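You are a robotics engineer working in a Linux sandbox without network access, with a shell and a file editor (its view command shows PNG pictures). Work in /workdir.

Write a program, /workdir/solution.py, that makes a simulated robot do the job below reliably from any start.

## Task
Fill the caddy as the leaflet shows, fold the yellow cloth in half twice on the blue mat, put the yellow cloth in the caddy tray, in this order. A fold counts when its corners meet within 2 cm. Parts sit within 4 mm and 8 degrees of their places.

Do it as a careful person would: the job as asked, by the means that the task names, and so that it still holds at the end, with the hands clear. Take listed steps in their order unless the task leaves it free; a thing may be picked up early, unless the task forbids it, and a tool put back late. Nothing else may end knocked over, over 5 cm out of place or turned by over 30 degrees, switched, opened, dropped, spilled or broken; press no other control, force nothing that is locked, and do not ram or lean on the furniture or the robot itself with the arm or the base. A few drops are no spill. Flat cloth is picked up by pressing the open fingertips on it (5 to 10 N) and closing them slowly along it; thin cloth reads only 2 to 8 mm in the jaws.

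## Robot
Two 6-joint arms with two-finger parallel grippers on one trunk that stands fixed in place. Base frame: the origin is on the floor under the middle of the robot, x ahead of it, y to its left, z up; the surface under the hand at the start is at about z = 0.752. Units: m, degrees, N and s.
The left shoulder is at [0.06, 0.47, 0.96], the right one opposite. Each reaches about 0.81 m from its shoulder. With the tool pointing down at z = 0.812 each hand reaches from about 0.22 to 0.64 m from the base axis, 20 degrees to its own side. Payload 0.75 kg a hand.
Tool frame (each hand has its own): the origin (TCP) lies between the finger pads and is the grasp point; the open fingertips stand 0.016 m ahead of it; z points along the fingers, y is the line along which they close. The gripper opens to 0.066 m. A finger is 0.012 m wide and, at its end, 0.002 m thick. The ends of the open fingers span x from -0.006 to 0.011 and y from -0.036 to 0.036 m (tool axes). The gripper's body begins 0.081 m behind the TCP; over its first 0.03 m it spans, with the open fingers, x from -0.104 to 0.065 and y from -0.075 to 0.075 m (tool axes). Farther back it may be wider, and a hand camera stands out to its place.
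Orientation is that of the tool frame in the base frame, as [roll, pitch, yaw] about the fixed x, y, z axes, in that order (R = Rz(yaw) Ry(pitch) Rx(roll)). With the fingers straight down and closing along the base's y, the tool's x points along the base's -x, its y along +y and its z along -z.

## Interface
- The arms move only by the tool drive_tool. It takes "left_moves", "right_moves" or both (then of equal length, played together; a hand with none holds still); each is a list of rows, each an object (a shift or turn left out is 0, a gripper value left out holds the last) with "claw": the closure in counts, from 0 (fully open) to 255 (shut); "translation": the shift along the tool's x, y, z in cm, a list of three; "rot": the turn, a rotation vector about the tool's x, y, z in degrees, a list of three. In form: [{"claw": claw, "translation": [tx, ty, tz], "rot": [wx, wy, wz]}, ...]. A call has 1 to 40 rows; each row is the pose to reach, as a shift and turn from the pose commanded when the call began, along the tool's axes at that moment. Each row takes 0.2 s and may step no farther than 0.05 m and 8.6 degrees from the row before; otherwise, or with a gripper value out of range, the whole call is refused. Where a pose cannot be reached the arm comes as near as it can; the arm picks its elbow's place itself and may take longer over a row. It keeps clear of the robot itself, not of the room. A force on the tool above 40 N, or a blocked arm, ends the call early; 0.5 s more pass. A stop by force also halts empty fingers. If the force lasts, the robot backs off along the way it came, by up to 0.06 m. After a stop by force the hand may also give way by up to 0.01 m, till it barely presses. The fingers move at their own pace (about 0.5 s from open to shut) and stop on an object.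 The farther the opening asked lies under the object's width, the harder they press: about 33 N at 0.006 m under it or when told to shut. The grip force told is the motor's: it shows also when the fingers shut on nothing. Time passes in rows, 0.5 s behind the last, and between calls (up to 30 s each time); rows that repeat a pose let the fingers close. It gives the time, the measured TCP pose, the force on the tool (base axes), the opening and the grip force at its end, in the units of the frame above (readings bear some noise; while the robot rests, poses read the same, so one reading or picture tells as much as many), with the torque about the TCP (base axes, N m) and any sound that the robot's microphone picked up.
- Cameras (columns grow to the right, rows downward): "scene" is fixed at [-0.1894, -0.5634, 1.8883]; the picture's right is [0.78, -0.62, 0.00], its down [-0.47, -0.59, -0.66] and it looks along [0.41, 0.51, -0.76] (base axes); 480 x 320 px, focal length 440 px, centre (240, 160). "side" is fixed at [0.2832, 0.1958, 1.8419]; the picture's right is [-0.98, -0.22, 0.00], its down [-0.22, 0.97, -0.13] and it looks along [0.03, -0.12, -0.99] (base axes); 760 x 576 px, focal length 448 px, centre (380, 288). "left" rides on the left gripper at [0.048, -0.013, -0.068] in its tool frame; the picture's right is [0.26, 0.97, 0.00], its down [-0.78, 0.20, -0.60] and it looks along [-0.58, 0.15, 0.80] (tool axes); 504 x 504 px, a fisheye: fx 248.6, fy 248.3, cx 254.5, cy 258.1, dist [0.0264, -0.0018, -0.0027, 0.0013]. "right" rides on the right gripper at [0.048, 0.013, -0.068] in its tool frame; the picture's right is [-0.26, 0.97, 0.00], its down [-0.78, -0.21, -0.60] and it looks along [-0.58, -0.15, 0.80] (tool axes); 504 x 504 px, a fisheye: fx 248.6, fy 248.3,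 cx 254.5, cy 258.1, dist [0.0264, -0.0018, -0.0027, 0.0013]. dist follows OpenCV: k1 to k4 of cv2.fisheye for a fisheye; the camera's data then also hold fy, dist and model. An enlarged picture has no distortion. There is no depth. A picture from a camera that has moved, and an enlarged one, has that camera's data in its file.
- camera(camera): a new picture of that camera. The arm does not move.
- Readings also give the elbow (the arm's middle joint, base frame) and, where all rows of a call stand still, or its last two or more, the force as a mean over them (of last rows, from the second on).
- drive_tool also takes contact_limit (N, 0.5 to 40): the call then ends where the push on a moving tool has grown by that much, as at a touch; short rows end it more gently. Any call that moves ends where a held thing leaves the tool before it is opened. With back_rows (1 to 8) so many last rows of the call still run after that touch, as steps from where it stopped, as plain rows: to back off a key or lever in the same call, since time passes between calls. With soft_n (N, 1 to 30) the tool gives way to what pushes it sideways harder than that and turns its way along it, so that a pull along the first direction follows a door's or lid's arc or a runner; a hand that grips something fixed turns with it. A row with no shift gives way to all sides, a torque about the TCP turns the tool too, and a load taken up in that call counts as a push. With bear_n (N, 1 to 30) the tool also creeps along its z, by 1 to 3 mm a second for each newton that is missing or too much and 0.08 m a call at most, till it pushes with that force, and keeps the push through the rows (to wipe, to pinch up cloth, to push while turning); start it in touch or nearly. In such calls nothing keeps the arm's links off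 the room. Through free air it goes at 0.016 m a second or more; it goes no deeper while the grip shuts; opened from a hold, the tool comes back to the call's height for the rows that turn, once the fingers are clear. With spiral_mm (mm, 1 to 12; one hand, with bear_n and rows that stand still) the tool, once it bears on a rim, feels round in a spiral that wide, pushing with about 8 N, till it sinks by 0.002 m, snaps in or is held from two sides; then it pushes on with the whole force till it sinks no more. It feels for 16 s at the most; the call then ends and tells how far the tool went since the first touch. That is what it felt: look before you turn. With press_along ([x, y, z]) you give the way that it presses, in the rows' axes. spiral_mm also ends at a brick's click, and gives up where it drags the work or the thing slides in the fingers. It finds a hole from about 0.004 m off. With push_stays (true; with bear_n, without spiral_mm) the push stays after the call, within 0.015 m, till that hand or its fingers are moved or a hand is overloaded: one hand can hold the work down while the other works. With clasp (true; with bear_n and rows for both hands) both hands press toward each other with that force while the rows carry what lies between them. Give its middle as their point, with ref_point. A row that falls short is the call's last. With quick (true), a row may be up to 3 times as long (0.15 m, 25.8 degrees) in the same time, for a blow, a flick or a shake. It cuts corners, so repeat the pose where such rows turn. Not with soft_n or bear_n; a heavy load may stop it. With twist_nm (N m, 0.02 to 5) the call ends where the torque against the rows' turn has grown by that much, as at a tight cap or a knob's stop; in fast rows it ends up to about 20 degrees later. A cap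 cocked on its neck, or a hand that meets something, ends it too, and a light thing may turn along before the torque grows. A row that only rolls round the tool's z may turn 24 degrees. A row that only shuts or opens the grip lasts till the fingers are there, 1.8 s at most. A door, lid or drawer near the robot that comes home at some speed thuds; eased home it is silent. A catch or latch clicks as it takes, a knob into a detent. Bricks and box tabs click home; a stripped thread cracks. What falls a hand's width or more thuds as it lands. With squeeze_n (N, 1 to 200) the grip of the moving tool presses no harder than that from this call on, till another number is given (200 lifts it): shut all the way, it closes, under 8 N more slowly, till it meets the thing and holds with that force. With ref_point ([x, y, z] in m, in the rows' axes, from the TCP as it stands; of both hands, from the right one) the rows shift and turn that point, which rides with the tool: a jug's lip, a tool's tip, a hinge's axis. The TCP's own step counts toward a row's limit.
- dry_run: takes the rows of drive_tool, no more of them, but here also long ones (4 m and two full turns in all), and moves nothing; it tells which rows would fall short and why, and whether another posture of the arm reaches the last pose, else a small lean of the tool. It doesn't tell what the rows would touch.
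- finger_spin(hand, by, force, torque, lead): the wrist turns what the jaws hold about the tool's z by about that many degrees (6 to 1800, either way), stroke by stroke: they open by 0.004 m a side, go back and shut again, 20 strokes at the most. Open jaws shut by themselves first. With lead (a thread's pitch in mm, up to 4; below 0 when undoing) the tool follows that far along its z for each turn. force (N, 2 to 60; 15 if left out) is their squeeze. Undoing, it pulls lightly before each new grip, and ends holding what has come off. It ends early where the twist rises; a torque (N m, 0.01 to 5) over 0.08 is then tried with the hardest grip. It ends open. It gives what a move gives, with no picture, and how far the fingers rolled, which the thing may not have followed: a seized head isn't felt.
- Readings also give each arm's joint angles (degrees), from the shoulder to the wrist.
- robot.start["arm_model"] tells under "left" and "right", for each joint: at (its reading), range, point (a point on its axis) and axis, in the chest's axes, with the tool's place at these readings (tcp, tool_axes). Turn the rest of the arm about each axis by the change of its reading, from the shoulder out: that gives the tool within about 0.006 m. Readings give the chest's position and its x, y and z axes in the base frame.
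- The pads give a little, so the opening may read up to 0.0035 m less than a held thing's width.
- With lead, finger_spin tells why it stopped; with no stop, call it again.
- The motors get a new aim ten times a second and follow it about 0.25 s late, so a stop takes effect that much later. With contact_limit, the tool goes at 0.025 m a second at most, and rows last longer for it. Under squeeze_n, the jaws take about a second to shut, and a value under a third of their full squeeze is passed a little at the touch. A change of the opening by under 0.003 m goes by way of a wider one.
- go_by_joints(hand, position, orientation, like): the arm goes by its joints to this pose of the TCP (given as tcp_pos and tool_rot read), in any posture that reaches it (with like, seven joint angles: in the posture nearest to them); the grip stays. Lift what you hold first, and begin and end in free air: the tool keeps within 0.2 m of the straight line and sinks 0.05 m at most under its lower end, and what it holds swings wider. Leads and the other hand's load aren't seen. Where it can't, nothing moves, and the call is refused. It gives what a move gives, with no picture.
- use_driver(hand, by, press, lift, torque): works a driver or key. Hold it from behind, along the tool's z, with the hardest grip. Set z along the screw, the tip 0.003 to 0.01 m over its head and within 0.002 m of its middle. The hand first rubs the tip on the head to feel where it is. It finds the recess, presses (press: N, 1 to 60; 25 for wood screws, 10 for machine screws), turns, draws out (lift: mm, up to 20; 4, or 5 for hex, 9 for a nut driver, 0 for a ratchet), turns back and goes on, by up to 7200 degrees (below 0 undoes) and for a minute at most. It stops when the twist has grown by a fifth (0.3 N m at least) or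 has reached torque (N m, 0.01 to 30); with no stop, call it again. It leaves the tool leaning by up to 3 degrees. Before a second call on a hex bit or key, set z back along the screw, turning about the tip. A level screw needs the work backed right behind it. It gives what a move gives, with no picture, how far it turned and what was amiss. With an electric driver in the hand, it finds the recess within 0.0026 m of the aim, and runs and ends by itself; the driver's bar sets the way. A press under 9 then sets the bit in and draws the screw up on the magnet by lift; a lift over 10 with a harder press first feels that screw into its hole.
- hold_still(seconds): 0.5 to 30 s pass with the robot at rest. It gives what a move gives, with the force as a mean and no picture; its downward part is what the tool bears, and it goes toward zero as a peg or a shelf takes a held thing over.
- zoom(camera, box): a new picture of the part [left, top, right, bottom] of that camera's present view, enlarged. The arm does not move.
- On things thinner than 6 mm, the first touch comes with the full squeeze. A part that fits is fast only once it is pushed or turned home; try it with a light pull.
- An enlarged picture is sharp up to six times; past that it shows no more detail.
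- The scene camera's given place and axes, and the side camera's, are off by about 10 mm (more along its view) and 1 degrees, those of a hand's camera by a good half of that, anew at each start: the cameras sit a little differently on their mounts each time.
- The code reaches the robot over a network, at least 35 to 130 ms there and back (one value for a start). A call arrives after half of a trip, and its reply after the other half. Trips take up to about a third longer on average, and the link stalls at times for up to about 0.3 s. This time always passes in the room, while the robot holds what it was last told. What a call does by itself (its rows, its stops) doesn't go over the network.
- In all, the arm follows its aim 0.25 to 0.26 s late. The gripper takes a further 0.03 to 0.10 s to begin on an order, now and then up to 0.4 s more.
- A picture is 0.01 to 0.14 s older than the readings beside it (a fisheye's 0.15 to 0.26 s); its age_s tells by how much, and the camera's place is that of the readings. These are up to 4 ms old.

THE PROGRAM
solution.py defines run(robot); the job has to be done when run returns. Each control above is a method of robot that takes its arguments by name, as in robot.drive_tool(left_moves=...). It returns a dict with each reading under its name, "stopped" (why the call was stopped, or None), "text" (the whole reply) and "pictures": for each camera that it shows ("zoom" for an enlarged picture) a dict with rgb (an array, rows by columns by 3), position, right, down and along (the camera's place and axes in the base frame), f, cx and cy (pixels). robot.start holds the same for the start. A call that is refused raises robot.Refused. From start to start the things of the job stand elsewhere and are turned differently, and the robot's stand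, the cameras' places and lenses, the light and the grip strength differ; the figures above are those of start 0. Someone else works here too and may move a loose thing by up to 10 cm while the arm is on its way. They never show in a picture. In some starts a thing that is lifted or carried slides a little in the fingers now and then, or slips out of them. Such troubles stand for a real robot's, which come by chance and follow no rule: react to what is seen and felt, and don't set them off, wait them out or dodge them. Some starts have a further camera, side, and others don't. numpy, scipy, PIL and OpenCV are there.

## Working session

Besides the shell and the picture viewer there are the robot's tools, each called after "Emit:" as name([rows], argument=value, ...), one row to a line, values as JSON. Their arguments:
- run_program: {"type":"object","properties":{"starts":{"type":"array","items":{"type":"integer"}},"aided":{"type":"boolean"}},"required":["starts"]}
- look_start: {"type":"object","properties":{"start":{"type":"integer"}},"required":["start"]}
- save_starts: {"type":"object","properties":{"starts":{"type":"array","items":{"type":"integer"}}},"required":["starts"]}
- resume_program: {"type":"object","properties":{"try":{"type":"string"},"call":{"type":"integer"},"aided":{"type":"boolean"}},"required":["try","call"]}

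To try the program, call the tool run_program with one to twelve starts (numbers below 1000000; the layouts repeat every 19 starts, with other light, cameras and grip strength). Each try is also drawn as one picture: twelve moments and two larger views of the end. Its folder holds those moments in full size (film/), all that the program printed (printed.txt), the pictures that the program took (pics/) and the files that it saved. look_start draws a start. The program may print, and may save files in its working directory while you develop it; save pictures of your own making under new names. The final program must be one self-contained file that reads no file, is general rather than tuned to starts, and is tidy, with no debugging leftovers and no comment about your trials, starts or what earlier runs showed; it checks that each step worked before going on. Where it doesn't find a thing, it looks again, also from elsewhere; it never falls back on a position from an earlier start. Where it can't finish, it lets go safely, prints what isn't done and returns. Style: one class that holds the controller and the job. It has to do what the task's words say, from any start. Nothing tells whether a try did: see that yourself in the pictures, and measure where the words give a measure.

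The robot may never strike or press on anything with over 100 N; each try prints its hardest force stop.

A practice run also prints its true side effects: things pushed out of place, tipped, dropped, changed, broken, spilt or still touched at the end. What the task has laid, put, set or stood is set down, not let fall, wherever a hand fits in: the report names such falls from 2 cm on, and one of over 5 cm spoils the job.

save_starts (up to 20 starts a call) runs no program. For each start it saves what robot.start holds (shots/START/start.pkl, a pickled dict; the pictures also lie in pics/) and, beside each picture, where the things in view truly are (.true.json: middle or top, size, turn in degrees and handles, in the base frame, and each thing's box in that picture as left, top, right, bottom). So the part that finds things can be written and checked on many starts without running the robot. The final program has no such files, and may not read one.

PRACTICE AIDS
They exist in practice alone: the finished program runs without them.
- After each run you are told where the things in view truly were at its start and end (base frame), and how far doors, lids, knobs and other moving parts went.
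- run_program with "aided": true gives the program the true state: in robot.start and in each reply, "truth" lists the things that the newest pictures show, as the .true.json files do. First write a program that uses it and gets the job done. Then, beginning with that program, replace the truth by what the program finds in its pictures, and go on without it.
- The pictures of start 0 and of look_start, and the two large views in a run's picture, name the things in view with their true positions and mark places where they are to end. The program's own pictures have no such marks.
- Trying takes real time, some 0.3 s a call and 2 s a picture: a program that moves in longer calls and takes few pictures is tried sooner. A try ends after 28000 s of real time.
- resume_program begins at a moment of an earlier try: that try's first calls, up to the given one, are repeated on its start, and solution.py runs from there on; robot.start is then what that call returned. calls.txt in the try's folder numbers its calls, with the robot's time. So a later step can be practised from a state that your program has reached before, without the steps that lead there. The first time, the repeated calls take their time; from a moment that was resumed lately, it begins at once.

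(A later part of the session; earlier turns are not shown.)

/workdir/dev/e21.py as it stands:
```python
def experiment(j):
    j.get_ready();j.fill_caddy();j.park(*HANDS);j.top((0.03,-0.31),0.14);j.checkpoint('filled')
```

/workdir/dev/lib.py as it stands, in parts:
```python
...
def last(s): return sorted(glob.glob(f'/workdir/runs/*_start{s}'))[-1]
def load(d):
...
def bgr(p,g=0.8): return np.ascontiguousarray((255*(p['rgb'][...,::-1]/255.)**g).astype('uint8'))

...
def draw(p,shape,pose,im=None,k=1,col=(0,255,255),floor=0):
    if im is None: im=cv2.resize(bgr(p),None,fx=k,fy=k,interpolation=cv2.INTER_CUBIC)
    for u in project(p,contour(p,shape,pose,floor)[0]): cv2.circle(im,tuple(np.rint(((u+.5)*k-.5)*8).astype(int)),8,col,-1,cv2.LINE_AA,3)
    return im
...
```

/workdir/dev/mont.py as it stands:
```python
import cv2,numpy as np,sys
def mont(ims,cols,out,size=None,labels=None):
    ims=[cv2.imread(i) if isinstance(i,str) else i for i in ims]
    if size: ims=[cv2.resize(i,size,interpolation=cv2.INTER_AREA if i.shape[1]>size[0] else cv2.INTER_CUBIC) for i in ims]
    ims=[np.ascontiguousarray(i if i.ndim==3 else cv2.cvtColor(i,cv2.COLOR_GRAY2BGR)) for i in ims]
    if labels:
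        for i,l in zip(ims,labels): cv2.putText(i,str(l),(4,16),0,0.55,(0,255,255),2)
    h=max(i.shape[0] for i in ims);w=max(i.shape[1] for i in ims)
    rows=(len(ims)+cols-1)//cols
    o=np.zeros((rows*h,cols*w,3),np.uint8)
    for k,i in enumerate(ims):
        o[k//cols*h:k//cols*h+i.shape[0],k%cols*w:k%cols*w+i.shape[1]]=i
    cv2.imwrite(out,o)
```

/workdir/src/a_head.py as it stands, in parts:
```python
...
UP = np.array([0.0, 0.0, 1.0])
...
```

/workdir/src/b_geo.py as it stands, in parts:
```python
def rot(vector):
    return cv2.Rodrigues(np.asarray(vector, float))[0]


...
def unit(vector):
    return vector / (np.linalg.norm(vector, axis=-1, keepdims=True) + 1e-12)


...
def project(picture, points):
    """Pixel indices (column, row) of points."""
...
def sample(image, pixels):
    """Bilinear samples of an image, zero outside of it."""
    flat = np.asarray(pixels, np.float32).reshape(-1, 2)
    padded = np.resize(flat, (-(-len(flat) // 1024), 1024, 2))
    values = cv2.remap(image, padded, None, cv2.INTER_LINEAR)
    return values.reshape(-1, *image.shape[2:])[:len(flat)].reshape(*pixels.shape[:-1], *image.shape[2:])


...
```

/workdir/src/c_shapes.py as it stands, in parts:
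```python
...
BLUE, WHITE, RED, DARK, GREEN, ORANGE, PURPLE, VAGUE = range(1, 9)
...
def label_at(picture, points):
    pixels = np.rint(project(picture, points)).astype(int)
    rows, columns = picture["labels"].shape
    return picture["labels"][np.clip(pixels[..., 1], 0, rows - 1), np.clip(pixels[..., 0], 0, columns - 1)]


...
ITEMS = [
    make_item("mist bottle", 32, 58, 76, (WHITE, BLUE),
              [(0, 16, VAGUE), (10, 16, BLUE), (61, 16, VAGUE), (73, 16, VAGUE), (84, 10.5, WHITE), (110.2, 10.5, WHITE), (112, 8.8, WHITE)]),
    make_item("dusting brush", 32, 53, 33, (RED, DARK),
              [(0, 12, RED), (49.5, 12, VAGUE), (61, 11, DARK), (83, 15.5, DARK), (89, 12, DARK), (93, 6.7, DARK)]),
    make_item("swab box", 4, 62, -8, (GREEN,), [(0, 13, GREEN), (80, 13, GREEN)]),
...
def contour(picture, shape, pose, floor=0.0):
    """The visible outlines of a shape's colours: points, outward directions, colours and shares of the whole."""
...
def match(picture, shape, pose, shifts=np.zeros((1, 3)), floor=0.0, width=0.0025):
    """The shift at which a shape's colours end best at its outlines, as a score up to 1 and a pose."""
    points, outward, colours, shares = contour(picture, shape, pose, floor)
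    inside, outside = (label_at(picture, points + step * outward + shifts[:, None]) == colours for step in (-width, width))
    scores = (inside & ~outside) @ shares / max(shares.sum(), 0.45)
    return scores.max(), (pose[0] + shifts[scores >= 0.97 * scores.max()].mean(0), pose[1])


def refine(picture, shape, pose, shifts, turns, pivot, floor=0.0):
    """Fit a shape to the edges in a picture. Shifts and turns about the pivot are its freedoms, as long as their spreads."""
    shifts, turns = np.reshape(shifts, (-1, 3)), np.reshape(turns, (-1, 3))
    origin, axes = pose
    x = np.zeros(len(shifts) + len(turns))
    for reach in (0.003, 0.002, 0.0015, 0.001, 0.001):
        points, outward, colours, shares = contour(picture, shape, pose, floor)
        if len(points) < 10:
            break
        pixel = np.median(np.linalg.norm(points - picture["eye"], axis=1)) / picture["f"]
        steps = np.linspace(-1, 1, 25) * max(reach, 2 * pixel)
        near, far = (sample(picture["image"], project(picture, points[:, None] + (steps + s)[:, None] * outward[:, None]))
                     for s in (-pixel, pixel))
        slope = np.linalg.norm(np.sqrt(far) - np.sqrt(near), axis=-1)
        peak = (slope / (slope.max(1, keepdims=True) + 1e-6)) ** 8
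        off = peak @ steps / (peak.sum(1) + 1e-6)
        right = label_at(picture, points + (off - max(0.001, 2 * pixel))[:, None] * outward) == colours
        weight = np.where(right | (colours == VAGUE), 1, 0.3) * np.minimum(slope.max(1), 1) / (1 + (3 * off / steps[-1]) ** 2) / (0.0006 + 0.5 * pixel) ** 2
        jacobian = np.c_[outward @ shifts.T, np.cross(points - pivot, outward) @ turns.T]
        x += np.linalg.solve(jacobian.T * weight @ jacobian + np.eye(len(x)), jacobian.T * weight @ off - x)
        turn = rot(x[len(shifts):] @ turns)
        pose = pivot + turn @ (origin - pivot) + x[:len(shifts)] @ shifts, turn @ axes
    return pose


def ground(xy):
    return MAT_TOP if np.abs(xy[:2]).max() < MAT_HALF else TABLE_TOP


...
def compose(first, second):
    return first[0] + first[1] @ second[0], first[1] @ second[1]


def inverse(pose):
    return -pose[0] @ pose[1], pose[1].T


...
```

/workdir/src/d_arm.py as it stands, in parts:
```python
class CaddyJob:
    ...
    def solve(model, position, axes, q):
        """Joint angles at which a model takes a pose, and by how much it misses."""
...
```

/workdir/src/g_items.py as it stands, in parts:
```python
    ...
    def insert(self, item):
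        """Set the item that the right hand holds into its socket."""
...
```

```bash
cd /workdir; cut -c1-150 runs/026_start1/out.txt | grep -v '^ *[~^]' | tail -22; for s in 2 5 9 10 15; do echo == $s; grep -E 'False|stopped|LOST|MISS|check_grasp right|insert|survey' runs/026_start$s/out.txt | sed 's/check_grasp right//' | cut -c1-130; done
```

```text
 100.7 pick left dusting brush -> (False, [-71.0, 100.0, 890.0], -48, None, 0.0526) p17
 109.4 survey -> None p19
 114.1 pick left dusting brush -> (False, [-71.0, 99.0, 889.0], -48, None, 0.0527) p21
 123.0 survey -> None p23
 127.4 pick left dusting brush -> (False, [-72.0, 99.0, 890.0], -49, None, 0.0529) p25
 135.7 survey -> None p27
 140.2 pick left dusting brush -> (False, [-70.0, 99.0, 891.0], -48, None, 0.0527) p29
 144.2 survey -> None p30
 148.1 pick left dusting brush -> (False, [-71.0, 101.0, 889.0], -49, None, 0.0528) p32
 156.4 survey -> None p34
 160.6 pick left dusting brush -> (False, [-71.0, 99.0, 889.0], -48, None, 0.0527) p36
 165.2 survey -> None p37
 169.1 pick left dusting brush -> (False, [-71.0, 98.0, 889.0], -48, None, 0.0526) p39
Traceback (most recent call last):
  File "solution.py", line 1181, in run
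    try: experiment(j)
  File "solution.py", line 1206, in experiment
    j.get_ready();j.fill_caddy();j.park(*HANDS);j.top((0.03,-0.31),0.14);j.checkpoint('filled')
  File "solution.py", line 1133, in fill_caddy
    raise RuntimeError(f"the {item.name} is not in its socket")
RuntimeError: the dusting brush is not in its socket

== 2
  21.3 survey -> None p6
  44.7  mist bottle -> sc 0.51 0.69 gap 30.9 foot [ 1.8 -0.6 51.4] tilt [-5.7 -0.1] err [0.1 0.4 1.6] T1 p10
  60.7 insert mist bottle -> (True, 0.44, [63.0, -233.5, 754.0]) p10
 110.4  dusting brush -> sc 0.52 0.51 gap 22.3 foot [ 0.7 -0.  54.8] tilt [ 0.1 -0.1] err [-0.6  0.5  1.2] T1 p16
 123.4 insert dusting brush -> (True, 0.31, [63.0, -276.8, 754.0]) p16
 171.5  swab box -> sc 0.94 0.81 gap 24.2 foot [ 0.8  0.4 61.7] tilt [-0.9 -0.3] err [-1.2  0.1 -0. ] T1 p22
 183.6 insert swab box -> (True, 0.28, [62.4, -317.2, 754.0]) p22
 234.6  lens pen -> sc 0.91 0.91 gap 18.7 foot [ 1.6 -0.3 65.7] tilt [-0.2  0.1] err [-1.2  1.1  0.6] T0 p28
 249.5 insert lens pen -> (True, 0.38, [62.3, -354.2, 754.0]) p28
 299.6  dropper bottle -> sc 0.80 0.82 gap 21.5 foot [-1.6 -0.1 55. ] tilt [0.9 0.1] err [-1.7  0.7  0.2] T1 p34
 313.0 insert dropper bottle -> (True, 0.15, [62.2, -388.8, 754.0]) p34
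== 5
  21.8 survey -> None p6
  80.7  mist bottle -> sc 0.69 0.79 gap 30.9 foot [-1.  -0.2 57.1] tilt [0.7 0.1] err [-0.2  2.   1. ] T0 p13
  94.5 insert mist bottle -> (True, 0.45, [63.2, -232.6, 754.0]) p13
 144.2  dusting brush -> sc 0.56 0.54 gap 22.3 foot [-0.4 -0.  52.3] tilt [0.1 0. ] err [0.1 1.9 0.3] T0 p19
 158.0 insert dusting brush -> (True, 0.37, [62.9, -274.4, 754.0]) p19
 207.4  swab box -> sc 1.00 1.00 gap 24.5 foot [ 1.2  0.9 65.2] tilt [-0.4 -0.7] err [-0.3  2.8 -0.9] T1 p25
 221.3 insert swab box -> (True, 0.27, [62.8, -315.9, 754.0]) p25
 273.6  lens pen -> sc 0.86 0.84 gap 18.5 foot [-3.   0.2 62.6] tilt [ 2.2 -0.2] err [0.5 2.7 0.5] T1 p31
 286.1 insert lens pen -> (True, 0.4, [63.0, -352.7, 754.0]) p31
 336.3  dropper bottle -> sc 0.87 0.91 gap 21.4 foot [-3.7 -0.5 55. ] tilt [1.1 0.6] err [-0.   2.  -0.8] T1 p37
 346.2 insert dropper bottle -> (True, 0.15, [62.9, -387.6, 754.0]) p37
== 9
  22.9 survey -> None p6
  84.3  mist bottle -> sc 0.64 0.65 gap 30.8 foot [ 0.1 -0.6 56.9] tilt [0.3 0.4] err [0.4 1.1 1.2] T0 p13
  95.5 insert mist bottle -> (True, 0.45, [64.1, -233.0, 754.0]) p13
 151.5  dusting brush -> sc 0.50 0.48 gap 22.9 foot [ 0.2  0.4 48.5] tilt [ 0.5 -0.7] err [1.2 1.  2.1] T1 p19
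 160.6  dusting brush -> sc 0.52 0.53 gap 22.9 foot [ 0.2  0.6 48.4] tilt [ 0.5 -0.9] err [1.  1.5 2.3] T1 p20
 174.8 insert dusting brush -> (True, 0.29, [63.8, -275.7, 754.0]) p20
   stopped 199.2 stopped in row 15 (left hand): the held thing left the tool; the commanded pose is now the
 206.9 survey -> None p24
 229.9  swab box -> sc 1.00 1.00 gap 24.7 foot [22.5  0.9 64.4] tilt [-15.4  -0.7] err [0.6 2.3 0.2] T1 p27
 237.8  swab box -> sc 1.00 1.00 gap 24.7 foot [23.6  1.5 63.5] tilt [-15.9  -1.1] err [0.4 1.1 0.1] T2 p28
 252.9 insert swab box -> (True, 0.26, [63.1, -316.4, 754.0]) p28
 307.3  lens pen -> sc 0.89 0.89 gap 19.3 foot [ 0.1 -0.1 68.4] tilt [ 0.4 -0.1] err [1.  1.5 0.4] T1 p34
 319.0 insert lens pen -> (True, 0.39, [63.8, -353.3, 754.0]) p34
 368.7  dropper bottle -> sc 0.96 0.96 gap 21.5 foot [-0.5 -0.5 54.1] tilt [0.2 0.3] err [ 1.3  1.6 -0.6] T1 p40
 383.1 insert dropper bottle -> (True, 0.13, [64.2, -388.2, 754.0]) p40
== 10
  18.0 survey -> None p5
  70.7  mist bottle -> sc 0.64 0.64 gap 30.6 foot [ 0.1 -0.4 56.8] tilt [ 0.6 -0.2] err [-0.1  1.1  0.3] T0 p12
  80.9 insert mist bottle -> (True, 0.47, [63.5, -232.6, 754.0]) p12
 132.2  dusting brush -> sc 0.46 0.77 gap 22.6 foot [-0.1  0.1 47.2] tilt [6.3 0.1] err [-2.1 -0.5  9.6] T0 p18
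 147.9 insert dusting brush -> (True, 0.4, [62.8, -275.3, 754.0]) p18
 199.8  swab box -> sc 1.00 0.95 gap 24.5 foot [-0.1 -0.8 61.4] tilt [-0.4  0.4] err [ 0.   2.1 -1.9] T1 p24
 211.7 insert swab box -> (True, 0.29, [67.1, -316.8, 754.0]) p24
 256.1  lens pen -> sc 0.84 0.84 gap 18.6 foot [-0.4 -0.5 63. ] tilt [ 0.7 -0. ] err [-0.7  1.4 -0.6] T0 p30
 269.9 insert lens pen -> (True, 0.38, [68.6, -353.8, 754.0]) p30
 316.0  dropper bottle -> sc 0.90 0.90 gap 21.6 foot [-3.  -0.6 52.9] tilt [1.  0.1] err [-1.1  1.8 -0.1] T0 p36
 328.0 insert dropper bottle -> (True, 0.16, [68.6, -388.1, 754.0]) p36
== 15
  21.9 survey -> None p6
  75.7  mist bottle -> sc 0.64 0.64 gap 30.6 foot [-1.4  0.5 56.8] tilt [ 1.2 -0.6] err [0.7 1.8 1.8] T1 p13
  91.5 insert mist bottle -> (True, 0.46, [65.1, -231.7, 754.0]) p13
 140.9  dusting brush -> sc 0.51 0.53 gap 22.6 foot [-0.7  0.3 47.2] tilt [ 0.1 -0.2] err [1.3 1.8 2.5] T1 p19
 152.8 insert dusting brush -> (True, 0.24, [63.9, -274.9, 754.0]) p19
 204.4  swab box -> sc 1.00 1.00 gap 24.5 foot [-1.1 -0.1 62.8] tilt [-0.2  0.2] err [ 0.7  3.1 -1.1] T0 p25
 217.3 insert swab box -> (True, 0.26, [63.5, -315.8, 754.0]) p25
 271.2  lens pen -> sc 0.98 0.99 gap 18.8 foot [ 2.3 -0.3 67.6] tilt [-1.3  0.3] err [1.5 1.4 0.1] T0 p31
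 283.2 insert lens pen -> (True, 0.44, [63.9, -352.7, 754.0]) p31
 337.5  dropper bottle -> sc 0.87 0.87 gap 21.4 foot [-2.4  0.2 54.3] tilt [ 0.5 -0.4] err [ 2.   3.1 -0.8] T1 p37
 349.0 insert dropper bottle -> (True, 0.15, [64.7, -387.1, 754.0]) p37
```

```bash
cd /workdir; cut -c1-170 runs/026_start1/out.txt | sed -n 4,18p; echo; grep -A7 -B2 'stopped 199' runs/026_start9/out.txt | cut -c1-200; grep 'check_grasp left' runs/026_start{2,5,9,10,15}/out.txt | cut -d: -f2| sed 's/check_grasp left//' | cut -c1-120; python3 - <<'E'
import sys;sys.path.insert(0,'dev')
from lib import *
j=load(1);k=load(9);m=load(10)
ims=[bgr(j.pics[i]) for i in(13,14,15,16,17,18,19,21)]+[bgr(k.pics[i]) for i in(23,24,25)]+[draw(m.pics[18],ITEMS[1],m.pics[18]['fit'][1])]
mont(ims,4,'v/a.png',(400,400),[13,14,15,16,17,18,19,21,23,24,25,18])
E
```

```text
   look 6 right fit 1.00 sur 2.1 d [-9.3 -1.5 -0. ] [0.96 0.69 0.26]
  22.4 locate_caddy -> ([-36.8, -308.7, 750.0], np.float64(-0.14)) p6
  34.3 pick left mist bottle -> (True, [-20.0, 255.0, 808.0], -30, [-0.7, 0.0, 57.8], 0.0305) p8
  39.9 check_grasp left mist bottle -> sc 0.40 0.61 gap 30.4 foot [ 2.7 -0.3 83.1] tilt [-2.7  0.2] err [-1.6 -0.7  1. ] T2 p9
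  50.3 let_go left mist bottle -> [-139.2, -39.9, 752.7] p9
  67.4 pick right mist bottle -> (True, [-138.0, -39.0, 811.0], 60, [0.6, -0.0, 59.2], 0.0307) p11
  71.5 check_grasp right mist bottle -> sc 0.57 0.86 gap 30.7 foot [-1.7 -0.9 59.1] tilt [0.3 0.1] err [2.2 1.  0.4] T1 p12
  85.8 let_go right mist bottle -> [64.8, -233.1, 753.5] p12
  85.8 insert mist bottle -> (True, 0.49, [63.9, -232.7, 754.0]) p12
  92.1 pick left dusting brush -> (False, [-74.0, 97.0, 885.0], -48, None, 0.0526) p14
  96.8 survey -> None p15
 100.7 pick left dusting brush -> (False, [-71.0, 100.0, 890.0], -48, None, 0.0526) p17
 109.4 survey -> None p19
 114.1 pick left dusting brush -> (False, [-71.0, 99.0, 889.0], -48, None, 0.0527) p21
 123.0 survey -> None p23

 174.8 insert dusting brush -> (True, 0.29, [63.8, -275.7, 754.0]) p20
 195.6 pick left swab box -> (True, [-196.0, 222.0, 812.0], -69, [1.0, -0.0, 61.8], 0.0247) p22
   stopped 199.2 stopped in row 15 (left hand): the held thing left the tool; the commanded pose is now the
 206.9 survey -> None p24
 224.4 pick right swab box -> (True, [-163.0, 66.0, 820.0], -264, [22.2, 0.0, 64.3], 0.0247) p26
 229.9 check_grasp right swab box -> sc 1.00 1.00 gap 24.7 foot [22.5  0.9 64.4] tilt [-15.4  -0.7] err [0.6 2.3 0.2] T1 p27
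 237.8 check_grasp right swab box -> sc 1.00 1.00 gap 24.7 foot [23.6  1.5 63.5] tilt [-15.9  -1.1] err [0.4 1.1 0.1] T2 p28
 252.9 let_go right swab box -> [63.1, -317.2, 754.0] p28
 252.9 insert swab box -> (True, 0.26, [63.1, -316.4, 754.0]) p28
 269.9 pick left lens pen -> (True, [-193.0, 303.0, 813.0], -30, [-0.2, -0.0, 63.1], 0.0191) p30
  79.8  dusting brush -> sc 0.52 0.53 gap 22.2 foot [ 0.9 -0.  50. ] tilt [0.1 0.1] err [1.2 0.7 1.1] T1 p13
 143.6  swab box -> sc 1.00 1.00 gap 24.2 foot [ 1.2  0.2 65.2] tilt [-1.  -0.1] err [ 0.6 -0.1 -1.7] T0 p19
 203.1  lens pen -> sc 0.80 0.86 gap 18.9 foot [-3.8 -0.2 64.9] tilt [2.6 0.1] err [ 1.1 -0.1  1. ] T0 p25
 268.3  dropper bottle -> sc 0.46 0.61 gap 21.3 foot [ 2.   0.2 57.5] tilt [-4.1 -0.1] err [ 1.6 -1.3 -4.3] T0 p31
  46.2  mist bottle -> sc 0.68 0.70 gap 30.5 foot [ 0.3 -0.1 56.6] tilt [-0.2  0.1] err [0.3 0.6 1.3] T0 p10
 114.6  dusting brush -> sc 0.59 0.62 gap 22.3 foot [ 4.1  0.4 53.5] tilt [-0.5 -0.3] err [ 1.2 -0.1  0.4] T1 p16
 174.6  swab box -> sc 1.00 1.00 gap 24.6 foot [-0.6  0.1 62.2] tilt [ 0.1 -0. ] err [ 0.5 -1.4 -1.1] T1 p22
 246.2  lens pen -> sc 0.76 0.79 gap 18.8 foot [-2.9 -0.  65.6] tilt [2.1 0.3] err [ 1.1 -0.1  0.4] T1 p28
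 304.2  dropper bottle -> sc 0.47 0.62 gap 21.6 foot [ 4.1 -0.  62.9] tilt [-6.7  0.1] err [ 1.4 -1.5 -9.5] T1 p34
  47.8  mist bottle -> sc 0.35 0.46 gap 30.9 foot [-1.1  0.2 55. ] tilt [-0.3  0.2] err [ 1.3 -0.4  1.4] T0 p10
 120.6  dusting brush -> sc 0.49 0.50 gap 23.0 foot [-3.4  0.5 49.2] tilt [ 0.8 -0.9] err [0.6 0.3 2.1] T1 p16
 274.4  lens pen -> sc 0.68 0.85 gap 19.1 foot [ 1.3  0.2 69.3] tilt [-4.   0.4] err [ 2.6 -0.9 -6.5] T0 p31
 336.6  dropper bottle -> sc 0.44 0.46 gap 21.4 foot [-1.7  0.1 53.4] tilt [ 0.9 -0. ] err [0.9 0.1 0.8] T0 p37
  42.7  mist bottle -> sc 0.68 0.72 gap 30.5 foot [ 1.2  0.1 57.5] tilt [0.3 0.1] err [0.  0.8 1. ] T0 p9
  99.9  dusting brush -> sc 0.59 0.62 gap 22.6 foot [ 0.6  0.  51.1] tilt [0.  0.3] err [-0.1  1.3  1.6] T1 p15
 170.4  swab box -> sc 1.00 1.00 gap 24.6 foot [-1.9 -0.2 61.7] tilt [-0.2  0.2] err [-0.6 -1.3 -1.9] T1 p21
 228.1  lens pen -> sc 0.92 0.93 gap 18.8 foot [-2.8  0.4 64.9] tilt [ 1.4 -0.2] err [ 0.5 -0.4 -0.1] T0 p27
 288.9  dropper bottle -> sc 0.68 0.67 gap 21.6 foot [-1.3  0.1 52.4] tilt [0.8 0.1] err [-0.   0.7  0.4] T0 p33
  44.6  mist bottle -> sc 0.55 0.76 gap 30.7 foot [ 0.7 -0.3 62.7] tilt [-0.7  0.2] err [ 0.4  0.6 -0.5] T0 p10
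 108.4  dusting brush -> sc 0.56 0.54 gap 22.3 foot [ 0.9  0.  54.1] tilt [ 0.4 -0. ] err [ 1.9 -0.2  2.1] T0 p16
 171.2  swab box -> sc 1.00 1.00 gap 24.5 foot [-0.2 -0.  63.1] tilt [ 0.3 -0.2] err [ 2.5  0.1 -1.4] T0 p22
 235.9  lens pen -> sc 0.90 0.93 gap 18.8 foot [ 2.7  0.2 67.7] tilt [-0.3 -0.1] err [ 1.9  1.  -0.2] T0 p28
 303.7  dropper bottle -> sc 0.74 0.76 gap 21.3 foot [ 0.3  0.2 55.9] tilt [ 0.7 -0.2] err [1.3 0.5 0. ] T0 p34
```

View /workdir/v/a.png

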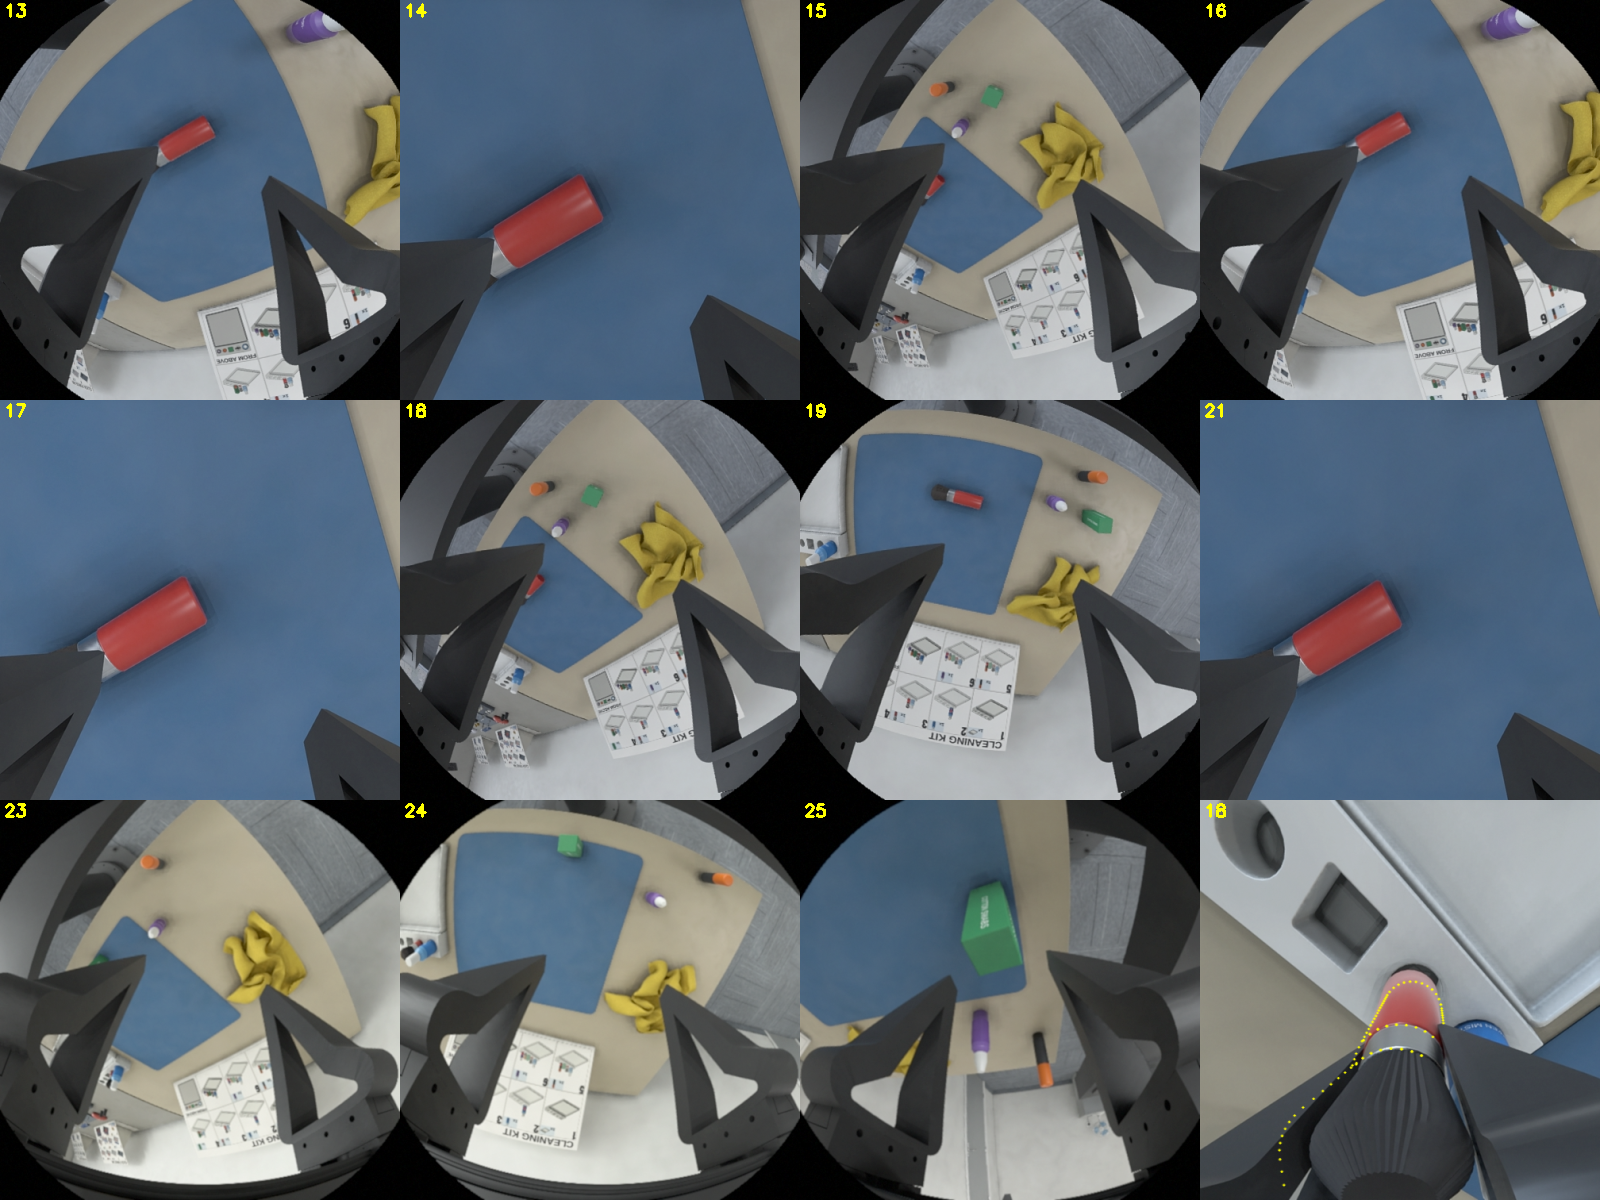

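```bash
cd /workdir; ls runs/026_start1/film | tr '\n' ' '; python3 - <<'E'
import sys;sys.path.insert(0,'dev')
from lib import *
j=load(1);F=sorted(glob.glob('runs/026_start1/film/*'))
mont([bgr(j.pics[i]) for i in(7,10)]+F[2:4],4,'v/a.png',(400,330),[j.pics[7]['t'],j.pics[10]['t'],F[2][-18:],F[3][-18:]])
E
```

```text
00_0s.png 01_14s.png 02_33s.png 03_45s.png 04_58s.png 05_72s.png 06_89s.png 07_102s.png 08_116s.png 09_132s.png 10_156s.png 11_171s.png 
```

View /workdir/v/a.png

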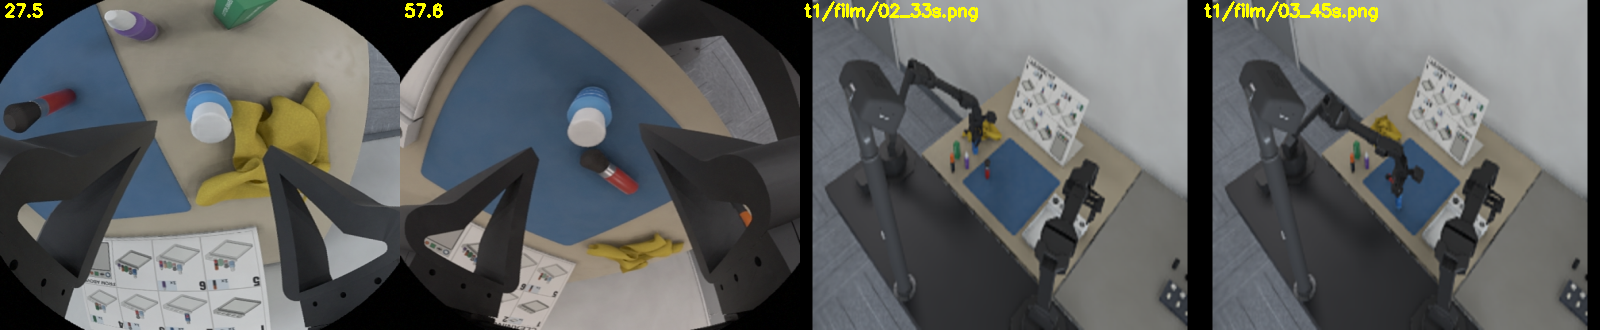

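```bash
cd /workdir; python3 - <<'E'
s=open('src/c_shapes.py').read()
old=s[s.index("def refine("):s.index("def ground(")]
new='''def edge_offsets(picture, points, outward, reach):
    """How far outside of some outline points the strongest edge lies, its strength, and a pixel's size there."""
    pixel = np.median(np.linalg.norm(points - picture["eye"], axis=1)) / picture["f"]
    steps = np.linspace(-1, 1, 25) * max(reach, 2 * pixel)
    near, far = (sample(picture["image"], project(picture, points[:, None] + (steps + s)[:, None] * outward[:, None]))
                 for s in (-pixel, pixel))
    slope = np.linalg.norm(np.sqrt(far) - np.sqrt(near), axis=-1)
    peak = (slope / (slope.max(1, keepdims=True) + 1e-6)) ** 8
    return peak @ steps / (peak.sum(1) + 1e-6), np.minimum(slope.max(1), 1), pixel


def refine(picture, shape, pose, shifts, turns, pivot, floor=0.0):
    """Fit a shape to a picture's edges. Shifts and turns about the pivot are its freedoms, as long as their spreads."""
    shifts, turns = np.reshape(shifts, (-1, 3)), np.reshape(turns, (-1, 3))
    origin, axes = pose
    x = np.zeros(len(shifts) + len(turns))
    for reach in (0.003, 0.002, 0.0015, 0.001, 0.001):
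        points, outward, colours, _ = contour(picture, shape, pose, floor)
        if len(points) < 10:
            break
        off, strength, pixel = edge_offsets(picture, points, outward, reach)
        right = label_at(picture, points + (off - max(0.001, 2 * pixel))[:, None] * outward) == colours
        weight = (np.where(right | (colours == VAGUE), 1, 0.3) * strength
                  / (1 + (3 * off / max(reach, 2 * pixel)) ** 2) / (0.0006 + 0.5 * pixel) ** 2)
        jacobian = np.c_[outward @ shifts.T, np.cross(points - pivot, outward) @ turns.T]
        x += np.linalg.solve(jacobian.T * weight @ jacobian + np.eye(len(x)), jacobian.T * weight @ off - x)
        turn = rot(x[len(shifts):] @ turns)
        pose = pivot + turn @ (origin - pivot) + x[:len(shifts)] @ shifts, turn @ axes
    return pose


def sharpness(picture, shape, pose):
    """How well edges in the picture run along a shape's outlines, from 0 to 1."""
    points, outward, _, _ = contour(picture, shape, pose)
    if len(points) < 10:
        return 0.0
    off, strength, _ = edge_offsets(picture, points, outward, 0.0012)
    return np.sum(np.minimum(2 * strength, 1) * np.exp(-(off / 0.0004) ** 2)) / max(len(points), 60)


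def fit_held(picture, item, grasp):
    """An item's pose in the fingers, which is taken to be the known one unless another fits clearly better."""
    pivot, tool = picture["tool"]
    foot, axes = compose(picture["tool"], grasp)
    across = np.outer(np.arange(-0.009, 0.0091, 0.0015), tool[:, 0])
    guesses = [((foot, axes), 0.015, 0.06)]
    for tilt in range(-24, 25, 6):
        turn = rot(tool[:, 1] * np.radians(tilt))
        for slide in np.arange(-0.012, 0.04, 0.004 if tilt == 0 else 0.012):
            shifts = (across[:, None] + np.outer(np.arange(-1, 2) * (0.0013 if tilt == 0 else 0.004), UP)).reshape(-1, 3)
            guess = pivot + turn @ (foot - pivot) - slide * UP, turn @ axes
            score, guess = match(picture, item, guess, shifts, width=0.002)
            if score > 0.25:
                guesses.append((guess, 0.05, -0.06 * (tilt != 0)))
    fits = []
    for guess, play, bonus in guesses:
        pose = refine(picture, item, guess, tool.T * [[0.002], [0.0005], [0.003]],
                      tool.T * [[0.005], [play], [0.01 * item.square]], pivot)
        fits.append((sharpness(picture, item, pose) + 0.3 * match(picture, item, pose, width=0.0015)[0] + bonus, pose))
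    score, pose = max(fits, key=lambda one: one[0])
    return score, compose(inverse(picture["tool"]), pose)


'''
s=s.replace(old,new).replace('"dusting brush", 32, 53,','"dusting brush", 32, 56,')
open('src/c_shapes.py','w').write(s)
E
cat > dev/a15.py <<'E'
from lib import *
import re,time
E=[]
for s in sys.argv[1:]:
  d=last(int(s)) if s.isdigit() else s;j=load(d);T=open(d+'/out.txt').read().split('\n')
  for p in j.pics:
    if 'fit' not in p: continue
    it=[i for i in ITEMS if i.name==p['fit'][0]][0]
    line=[l for l in T if ' pick ' in l and int(l.split('p')[-1])<p['n']][-1]
    g=np.array(eval(re.findall(r'\[[^\]]*\]',line)[-1]))/1000;tl=np.radians(15)*(g[0]>0.015)
    e=[l for l in T if 'check_grasp' in l and l.endswith(' p%d'%p['n'])][0];e=np.array(e.split('err [')[1].split(']')[0].split(),float)/1000
    true=p['fit'][1][0]+p['fit'][1][1][:,2]*it.height/2-e
    R0=rot([0,tl,0])@np.diag([-1.,1,-1]);t=time.time();sc,G=fit_held(p,it,(g,R0));pose=compose(p['tool'],G)
    err=(pose[0]+pose[1][:,2]*it.height/2-true)*1000;dt=np.degrees(G[1][0,2]-R0[0,2]);E.append(np.r_[err,dt])
    if abs(err[2])>2.2 or abs(dt)>1.6 or sc<0.6 or np.abs(G[0]-g).max()>0.004: print(s,p['n'],it.name[:4],'%.2f'%sc,((G[0]-g)*1000).round(1),'%.1f'%dt,'err',err.round(1),'%.1fs'%(time.time()-t))
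print(len(E),np.mean(E,0),np.std(E,0))
E
python3 dev/a15.py 1 2 5 9 10 15
```

```text
1 9 mist 0.75 [ 3.9 -0.7 17.4] -2.5 err [-2.4 -0.1  8.8] 1.1s
1 12 mist 0.79 [-1.1 -0.5 -4.1] 0.2 err [0.9 1.  4.4] 0.6s
2 10 mist 0.81 [-0.9  0.  -8. ] -4.6 err [-2.3 -0.1  7.2] 0.9s
2 25 lens 0.98 [-3.3 -0.2 -1.2] 3.8 err [0.8 0.3 2. ] 0.7s
5 10 mist 0.78 [ 2.9 -0.3 -6.6] -0.2 err [-0.2  1.   5.7] 1.3s
5 13 mist 0.79 [ 1.6  0.  -5.2] 0.4 err [-1.   1.8  6.1] 1.4s
5 28 lens 0.93 [-2.7  0.  -0.3] 2.2 err [0.8 0.  0.8] 0.8s
5 31 lens 1.07 [0.3 0.2 0.1] 2.1 err [0.5 2.7 0.4] 0.9s
9 10 mist 0.67 [ 1.6 -0.1 -4.7] -0.2 err [0.6 0.2 4.9] 0.8s
9 19 dust 0.76 [ 1.2  0.4 -2.9] 0.6 err [0.9 0.8 2.8] 0.6s
9 20 dust 0.78 [ 1.   0.3 -2.5] 0.6 err [0.8 1.5 2.5] 0.5s
10 12 mist 0.80 [-0.  -0.2 -5. ] 0.3 err [-0.3  1.1  4.9] 1.0s
15 10 mist 0.81 [1.3 0.1 1.4] 0.0 err [0.9 0.3 3.7] 1.0s
15 13 mist 0.80 [-0.6  0.5 -8.4] 1.3 err [0.1 1.6 7.7] 1.2s
15 19 dust 0.79 [-1.   0.3 -2.7] 0.2 err [1.4 1.7 2.6] 0.6s
52 [0.36 0.92 1.27 0.22] [1.04 0.99 2.48 1.09]
```

```bash
cd /workdir; cat > dev/a16.py <<'E'
from lib import *
ims=[]
for s,n in((5,13),(10,12),(15,13),(5,10)):
    d=last(s);j=load(d);T=open(d+'/out.txt').read().split('\n');p=j.pics[n];it=ITEMS[0]
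    import re
    line=[l for l in T if ' pick ' in l and int(l.split('p')[-1])<p['n']][-1]
    g=np.array(eval(re.findall(r'\[[^\]]*\]',line)[-1]))/1000
    pose=compose(p['tool'],(g,np.diag([-1.,1,-1])));ims.append(draw(p,it,pose))
    # colour along the front line
    u=unit((p['eye']-pose[0])-pose[1][:,2]*((p['eye']-pose[0])@pose[1][:,2]))
    Z=np.arange(-0.008,0.1,0.00025);P=pose[0]+Z[:,None]*pose[1][:,2]+np.interp(Z,[0,.073,.084,.1],[.016,.016,.0105,.0105])[:,None]*u
    c=np.sqrt(sample(p['image'],project(p,P)));gr=np.linalg.norm(c[4:]-c[:-4],axis=1);k=[i for i in range(3,len(gr)-3) if gr[i]==gr[i-3:i+4].max() and gr[i]>0.3]
    print([(round(float(Z[i+2])*1000,1),round(float(gr[i]),1)) for i in k])
mont(ims,4,'v/a.png',(400,400))
E
python3 dev/a16.py
```

```text
[(-4.0, 3.4), (11.0, 2.4), (26.8, 2.1), (31.0, 2.2), (45.8, 5.1), (47.3, 4.8), (49.8, 5.4), (51.0, 5.6), (62.8, 2.5), (73.5, 1.0), (83.0, 6.5)]
[(-3.7, 0.6), (2.0, 3.4), (16.3, 3.0), (31.3, 2.3), (35.8, 2.6), (49.5, 5.9), (52.0, 1.1), (53.5, 7.1), (65.8, 3.2), (74.0, 0.6), (79.5, 0.4), (84.3, 8.1)]
[(-3.0, 2.4), (5.0, 3.7), (19.3, 2.4), (34.3, 1.5), (36.3, 0.6), (38.0, 1.0), (52.0, 5.5), (55.5, 6.1), (67.8, 2.5), (76.3, 1.0), (83.5, 0.8), (85.8, 6.5)]
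[(6.0, 0.6), (61.0, 1.5), (73.8, 0.5), (78.8, 0.3), (83.0, 4.5)]
```

View /workdir/v/a.png

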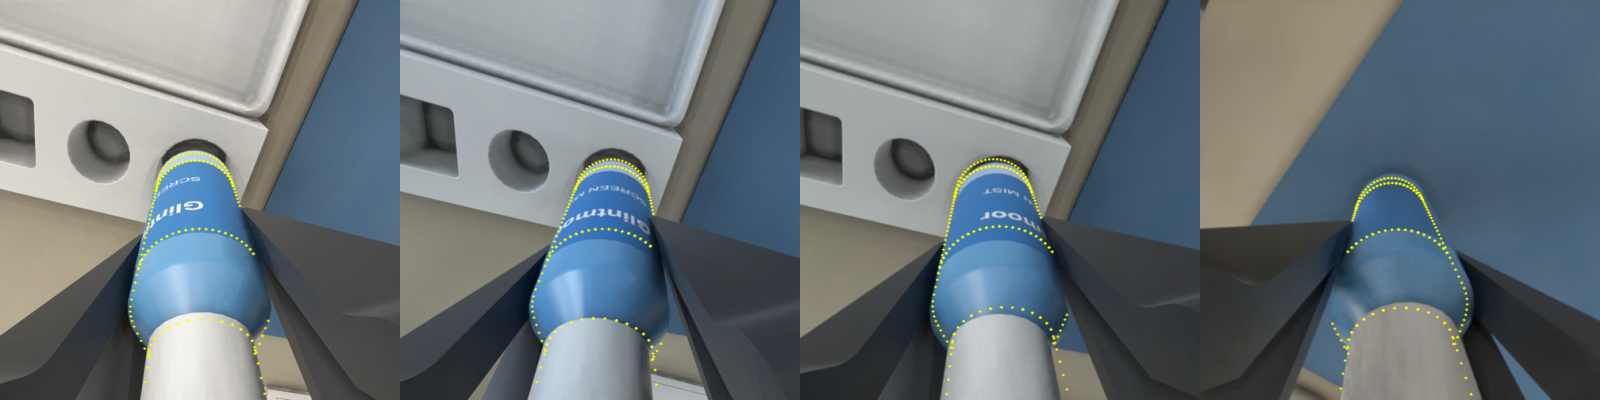

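```bash
cd /workdir; sed -i 's/(10, 16, BLUE), (61, 16, VAGUE), (73, 16, VAGUE)/(14.5, 16, BLUE), (65, 16, VAGUE), (74, 16, VAGUE)/' src/c_shapes.py; sed -i 's/for slide in np.arange(-0.012, 0.04,/for slide in np.arange(-0.008 if tilt == 0 else 0, 0.04,/' src/c_shapes.py; python3 dev/a15.py 1 2 5 9 10 15
```

```text
1 9 mist 0.95 [ 3.6 -0.5 25.4] -2.8 err [-1.7 -0.6  0.8] 1.4s
2 10 mist 0.97 [-0.4 -0.1 -2.3] -5.3 err [-1.6  0.2  1.6] 0.8s
2 25 lens 0.98 [-3.3 -0.2 -1.2] 3.8 err [0.8 0.3 2. ] 0.6s
5 28 lens 0.93 [-2.7  0.  -0.3] 2.2 err [0.8 0.  0.8] 0.7s
5 31 lens 1.07 [0.3 0.2 0.1] 2.1 err [0.5 2.7 0.4] 0.6s
9 19 dust 0.76 [ 1.2  0.4 -2.9] 0.6 err [0.9 0.8 2.8] 0.5s
9 20 dust 0.78 [ 1.   0.3 -2.5] 0.6 err [0.8 1.5 2.5] 0.5s
15 10 mist 1.04 [1.  0.1 4.5] 0.5 err [0.6 0.5 0.7] 1.1s
15 19 dust 0.79 [-1.   0.3 -2.7] 0.2 err [1.4 1.7 2.6] 0.5s
52 [0.44 0.91 0.36 0.22] [0.96 1.01 1.08 1.16]
```

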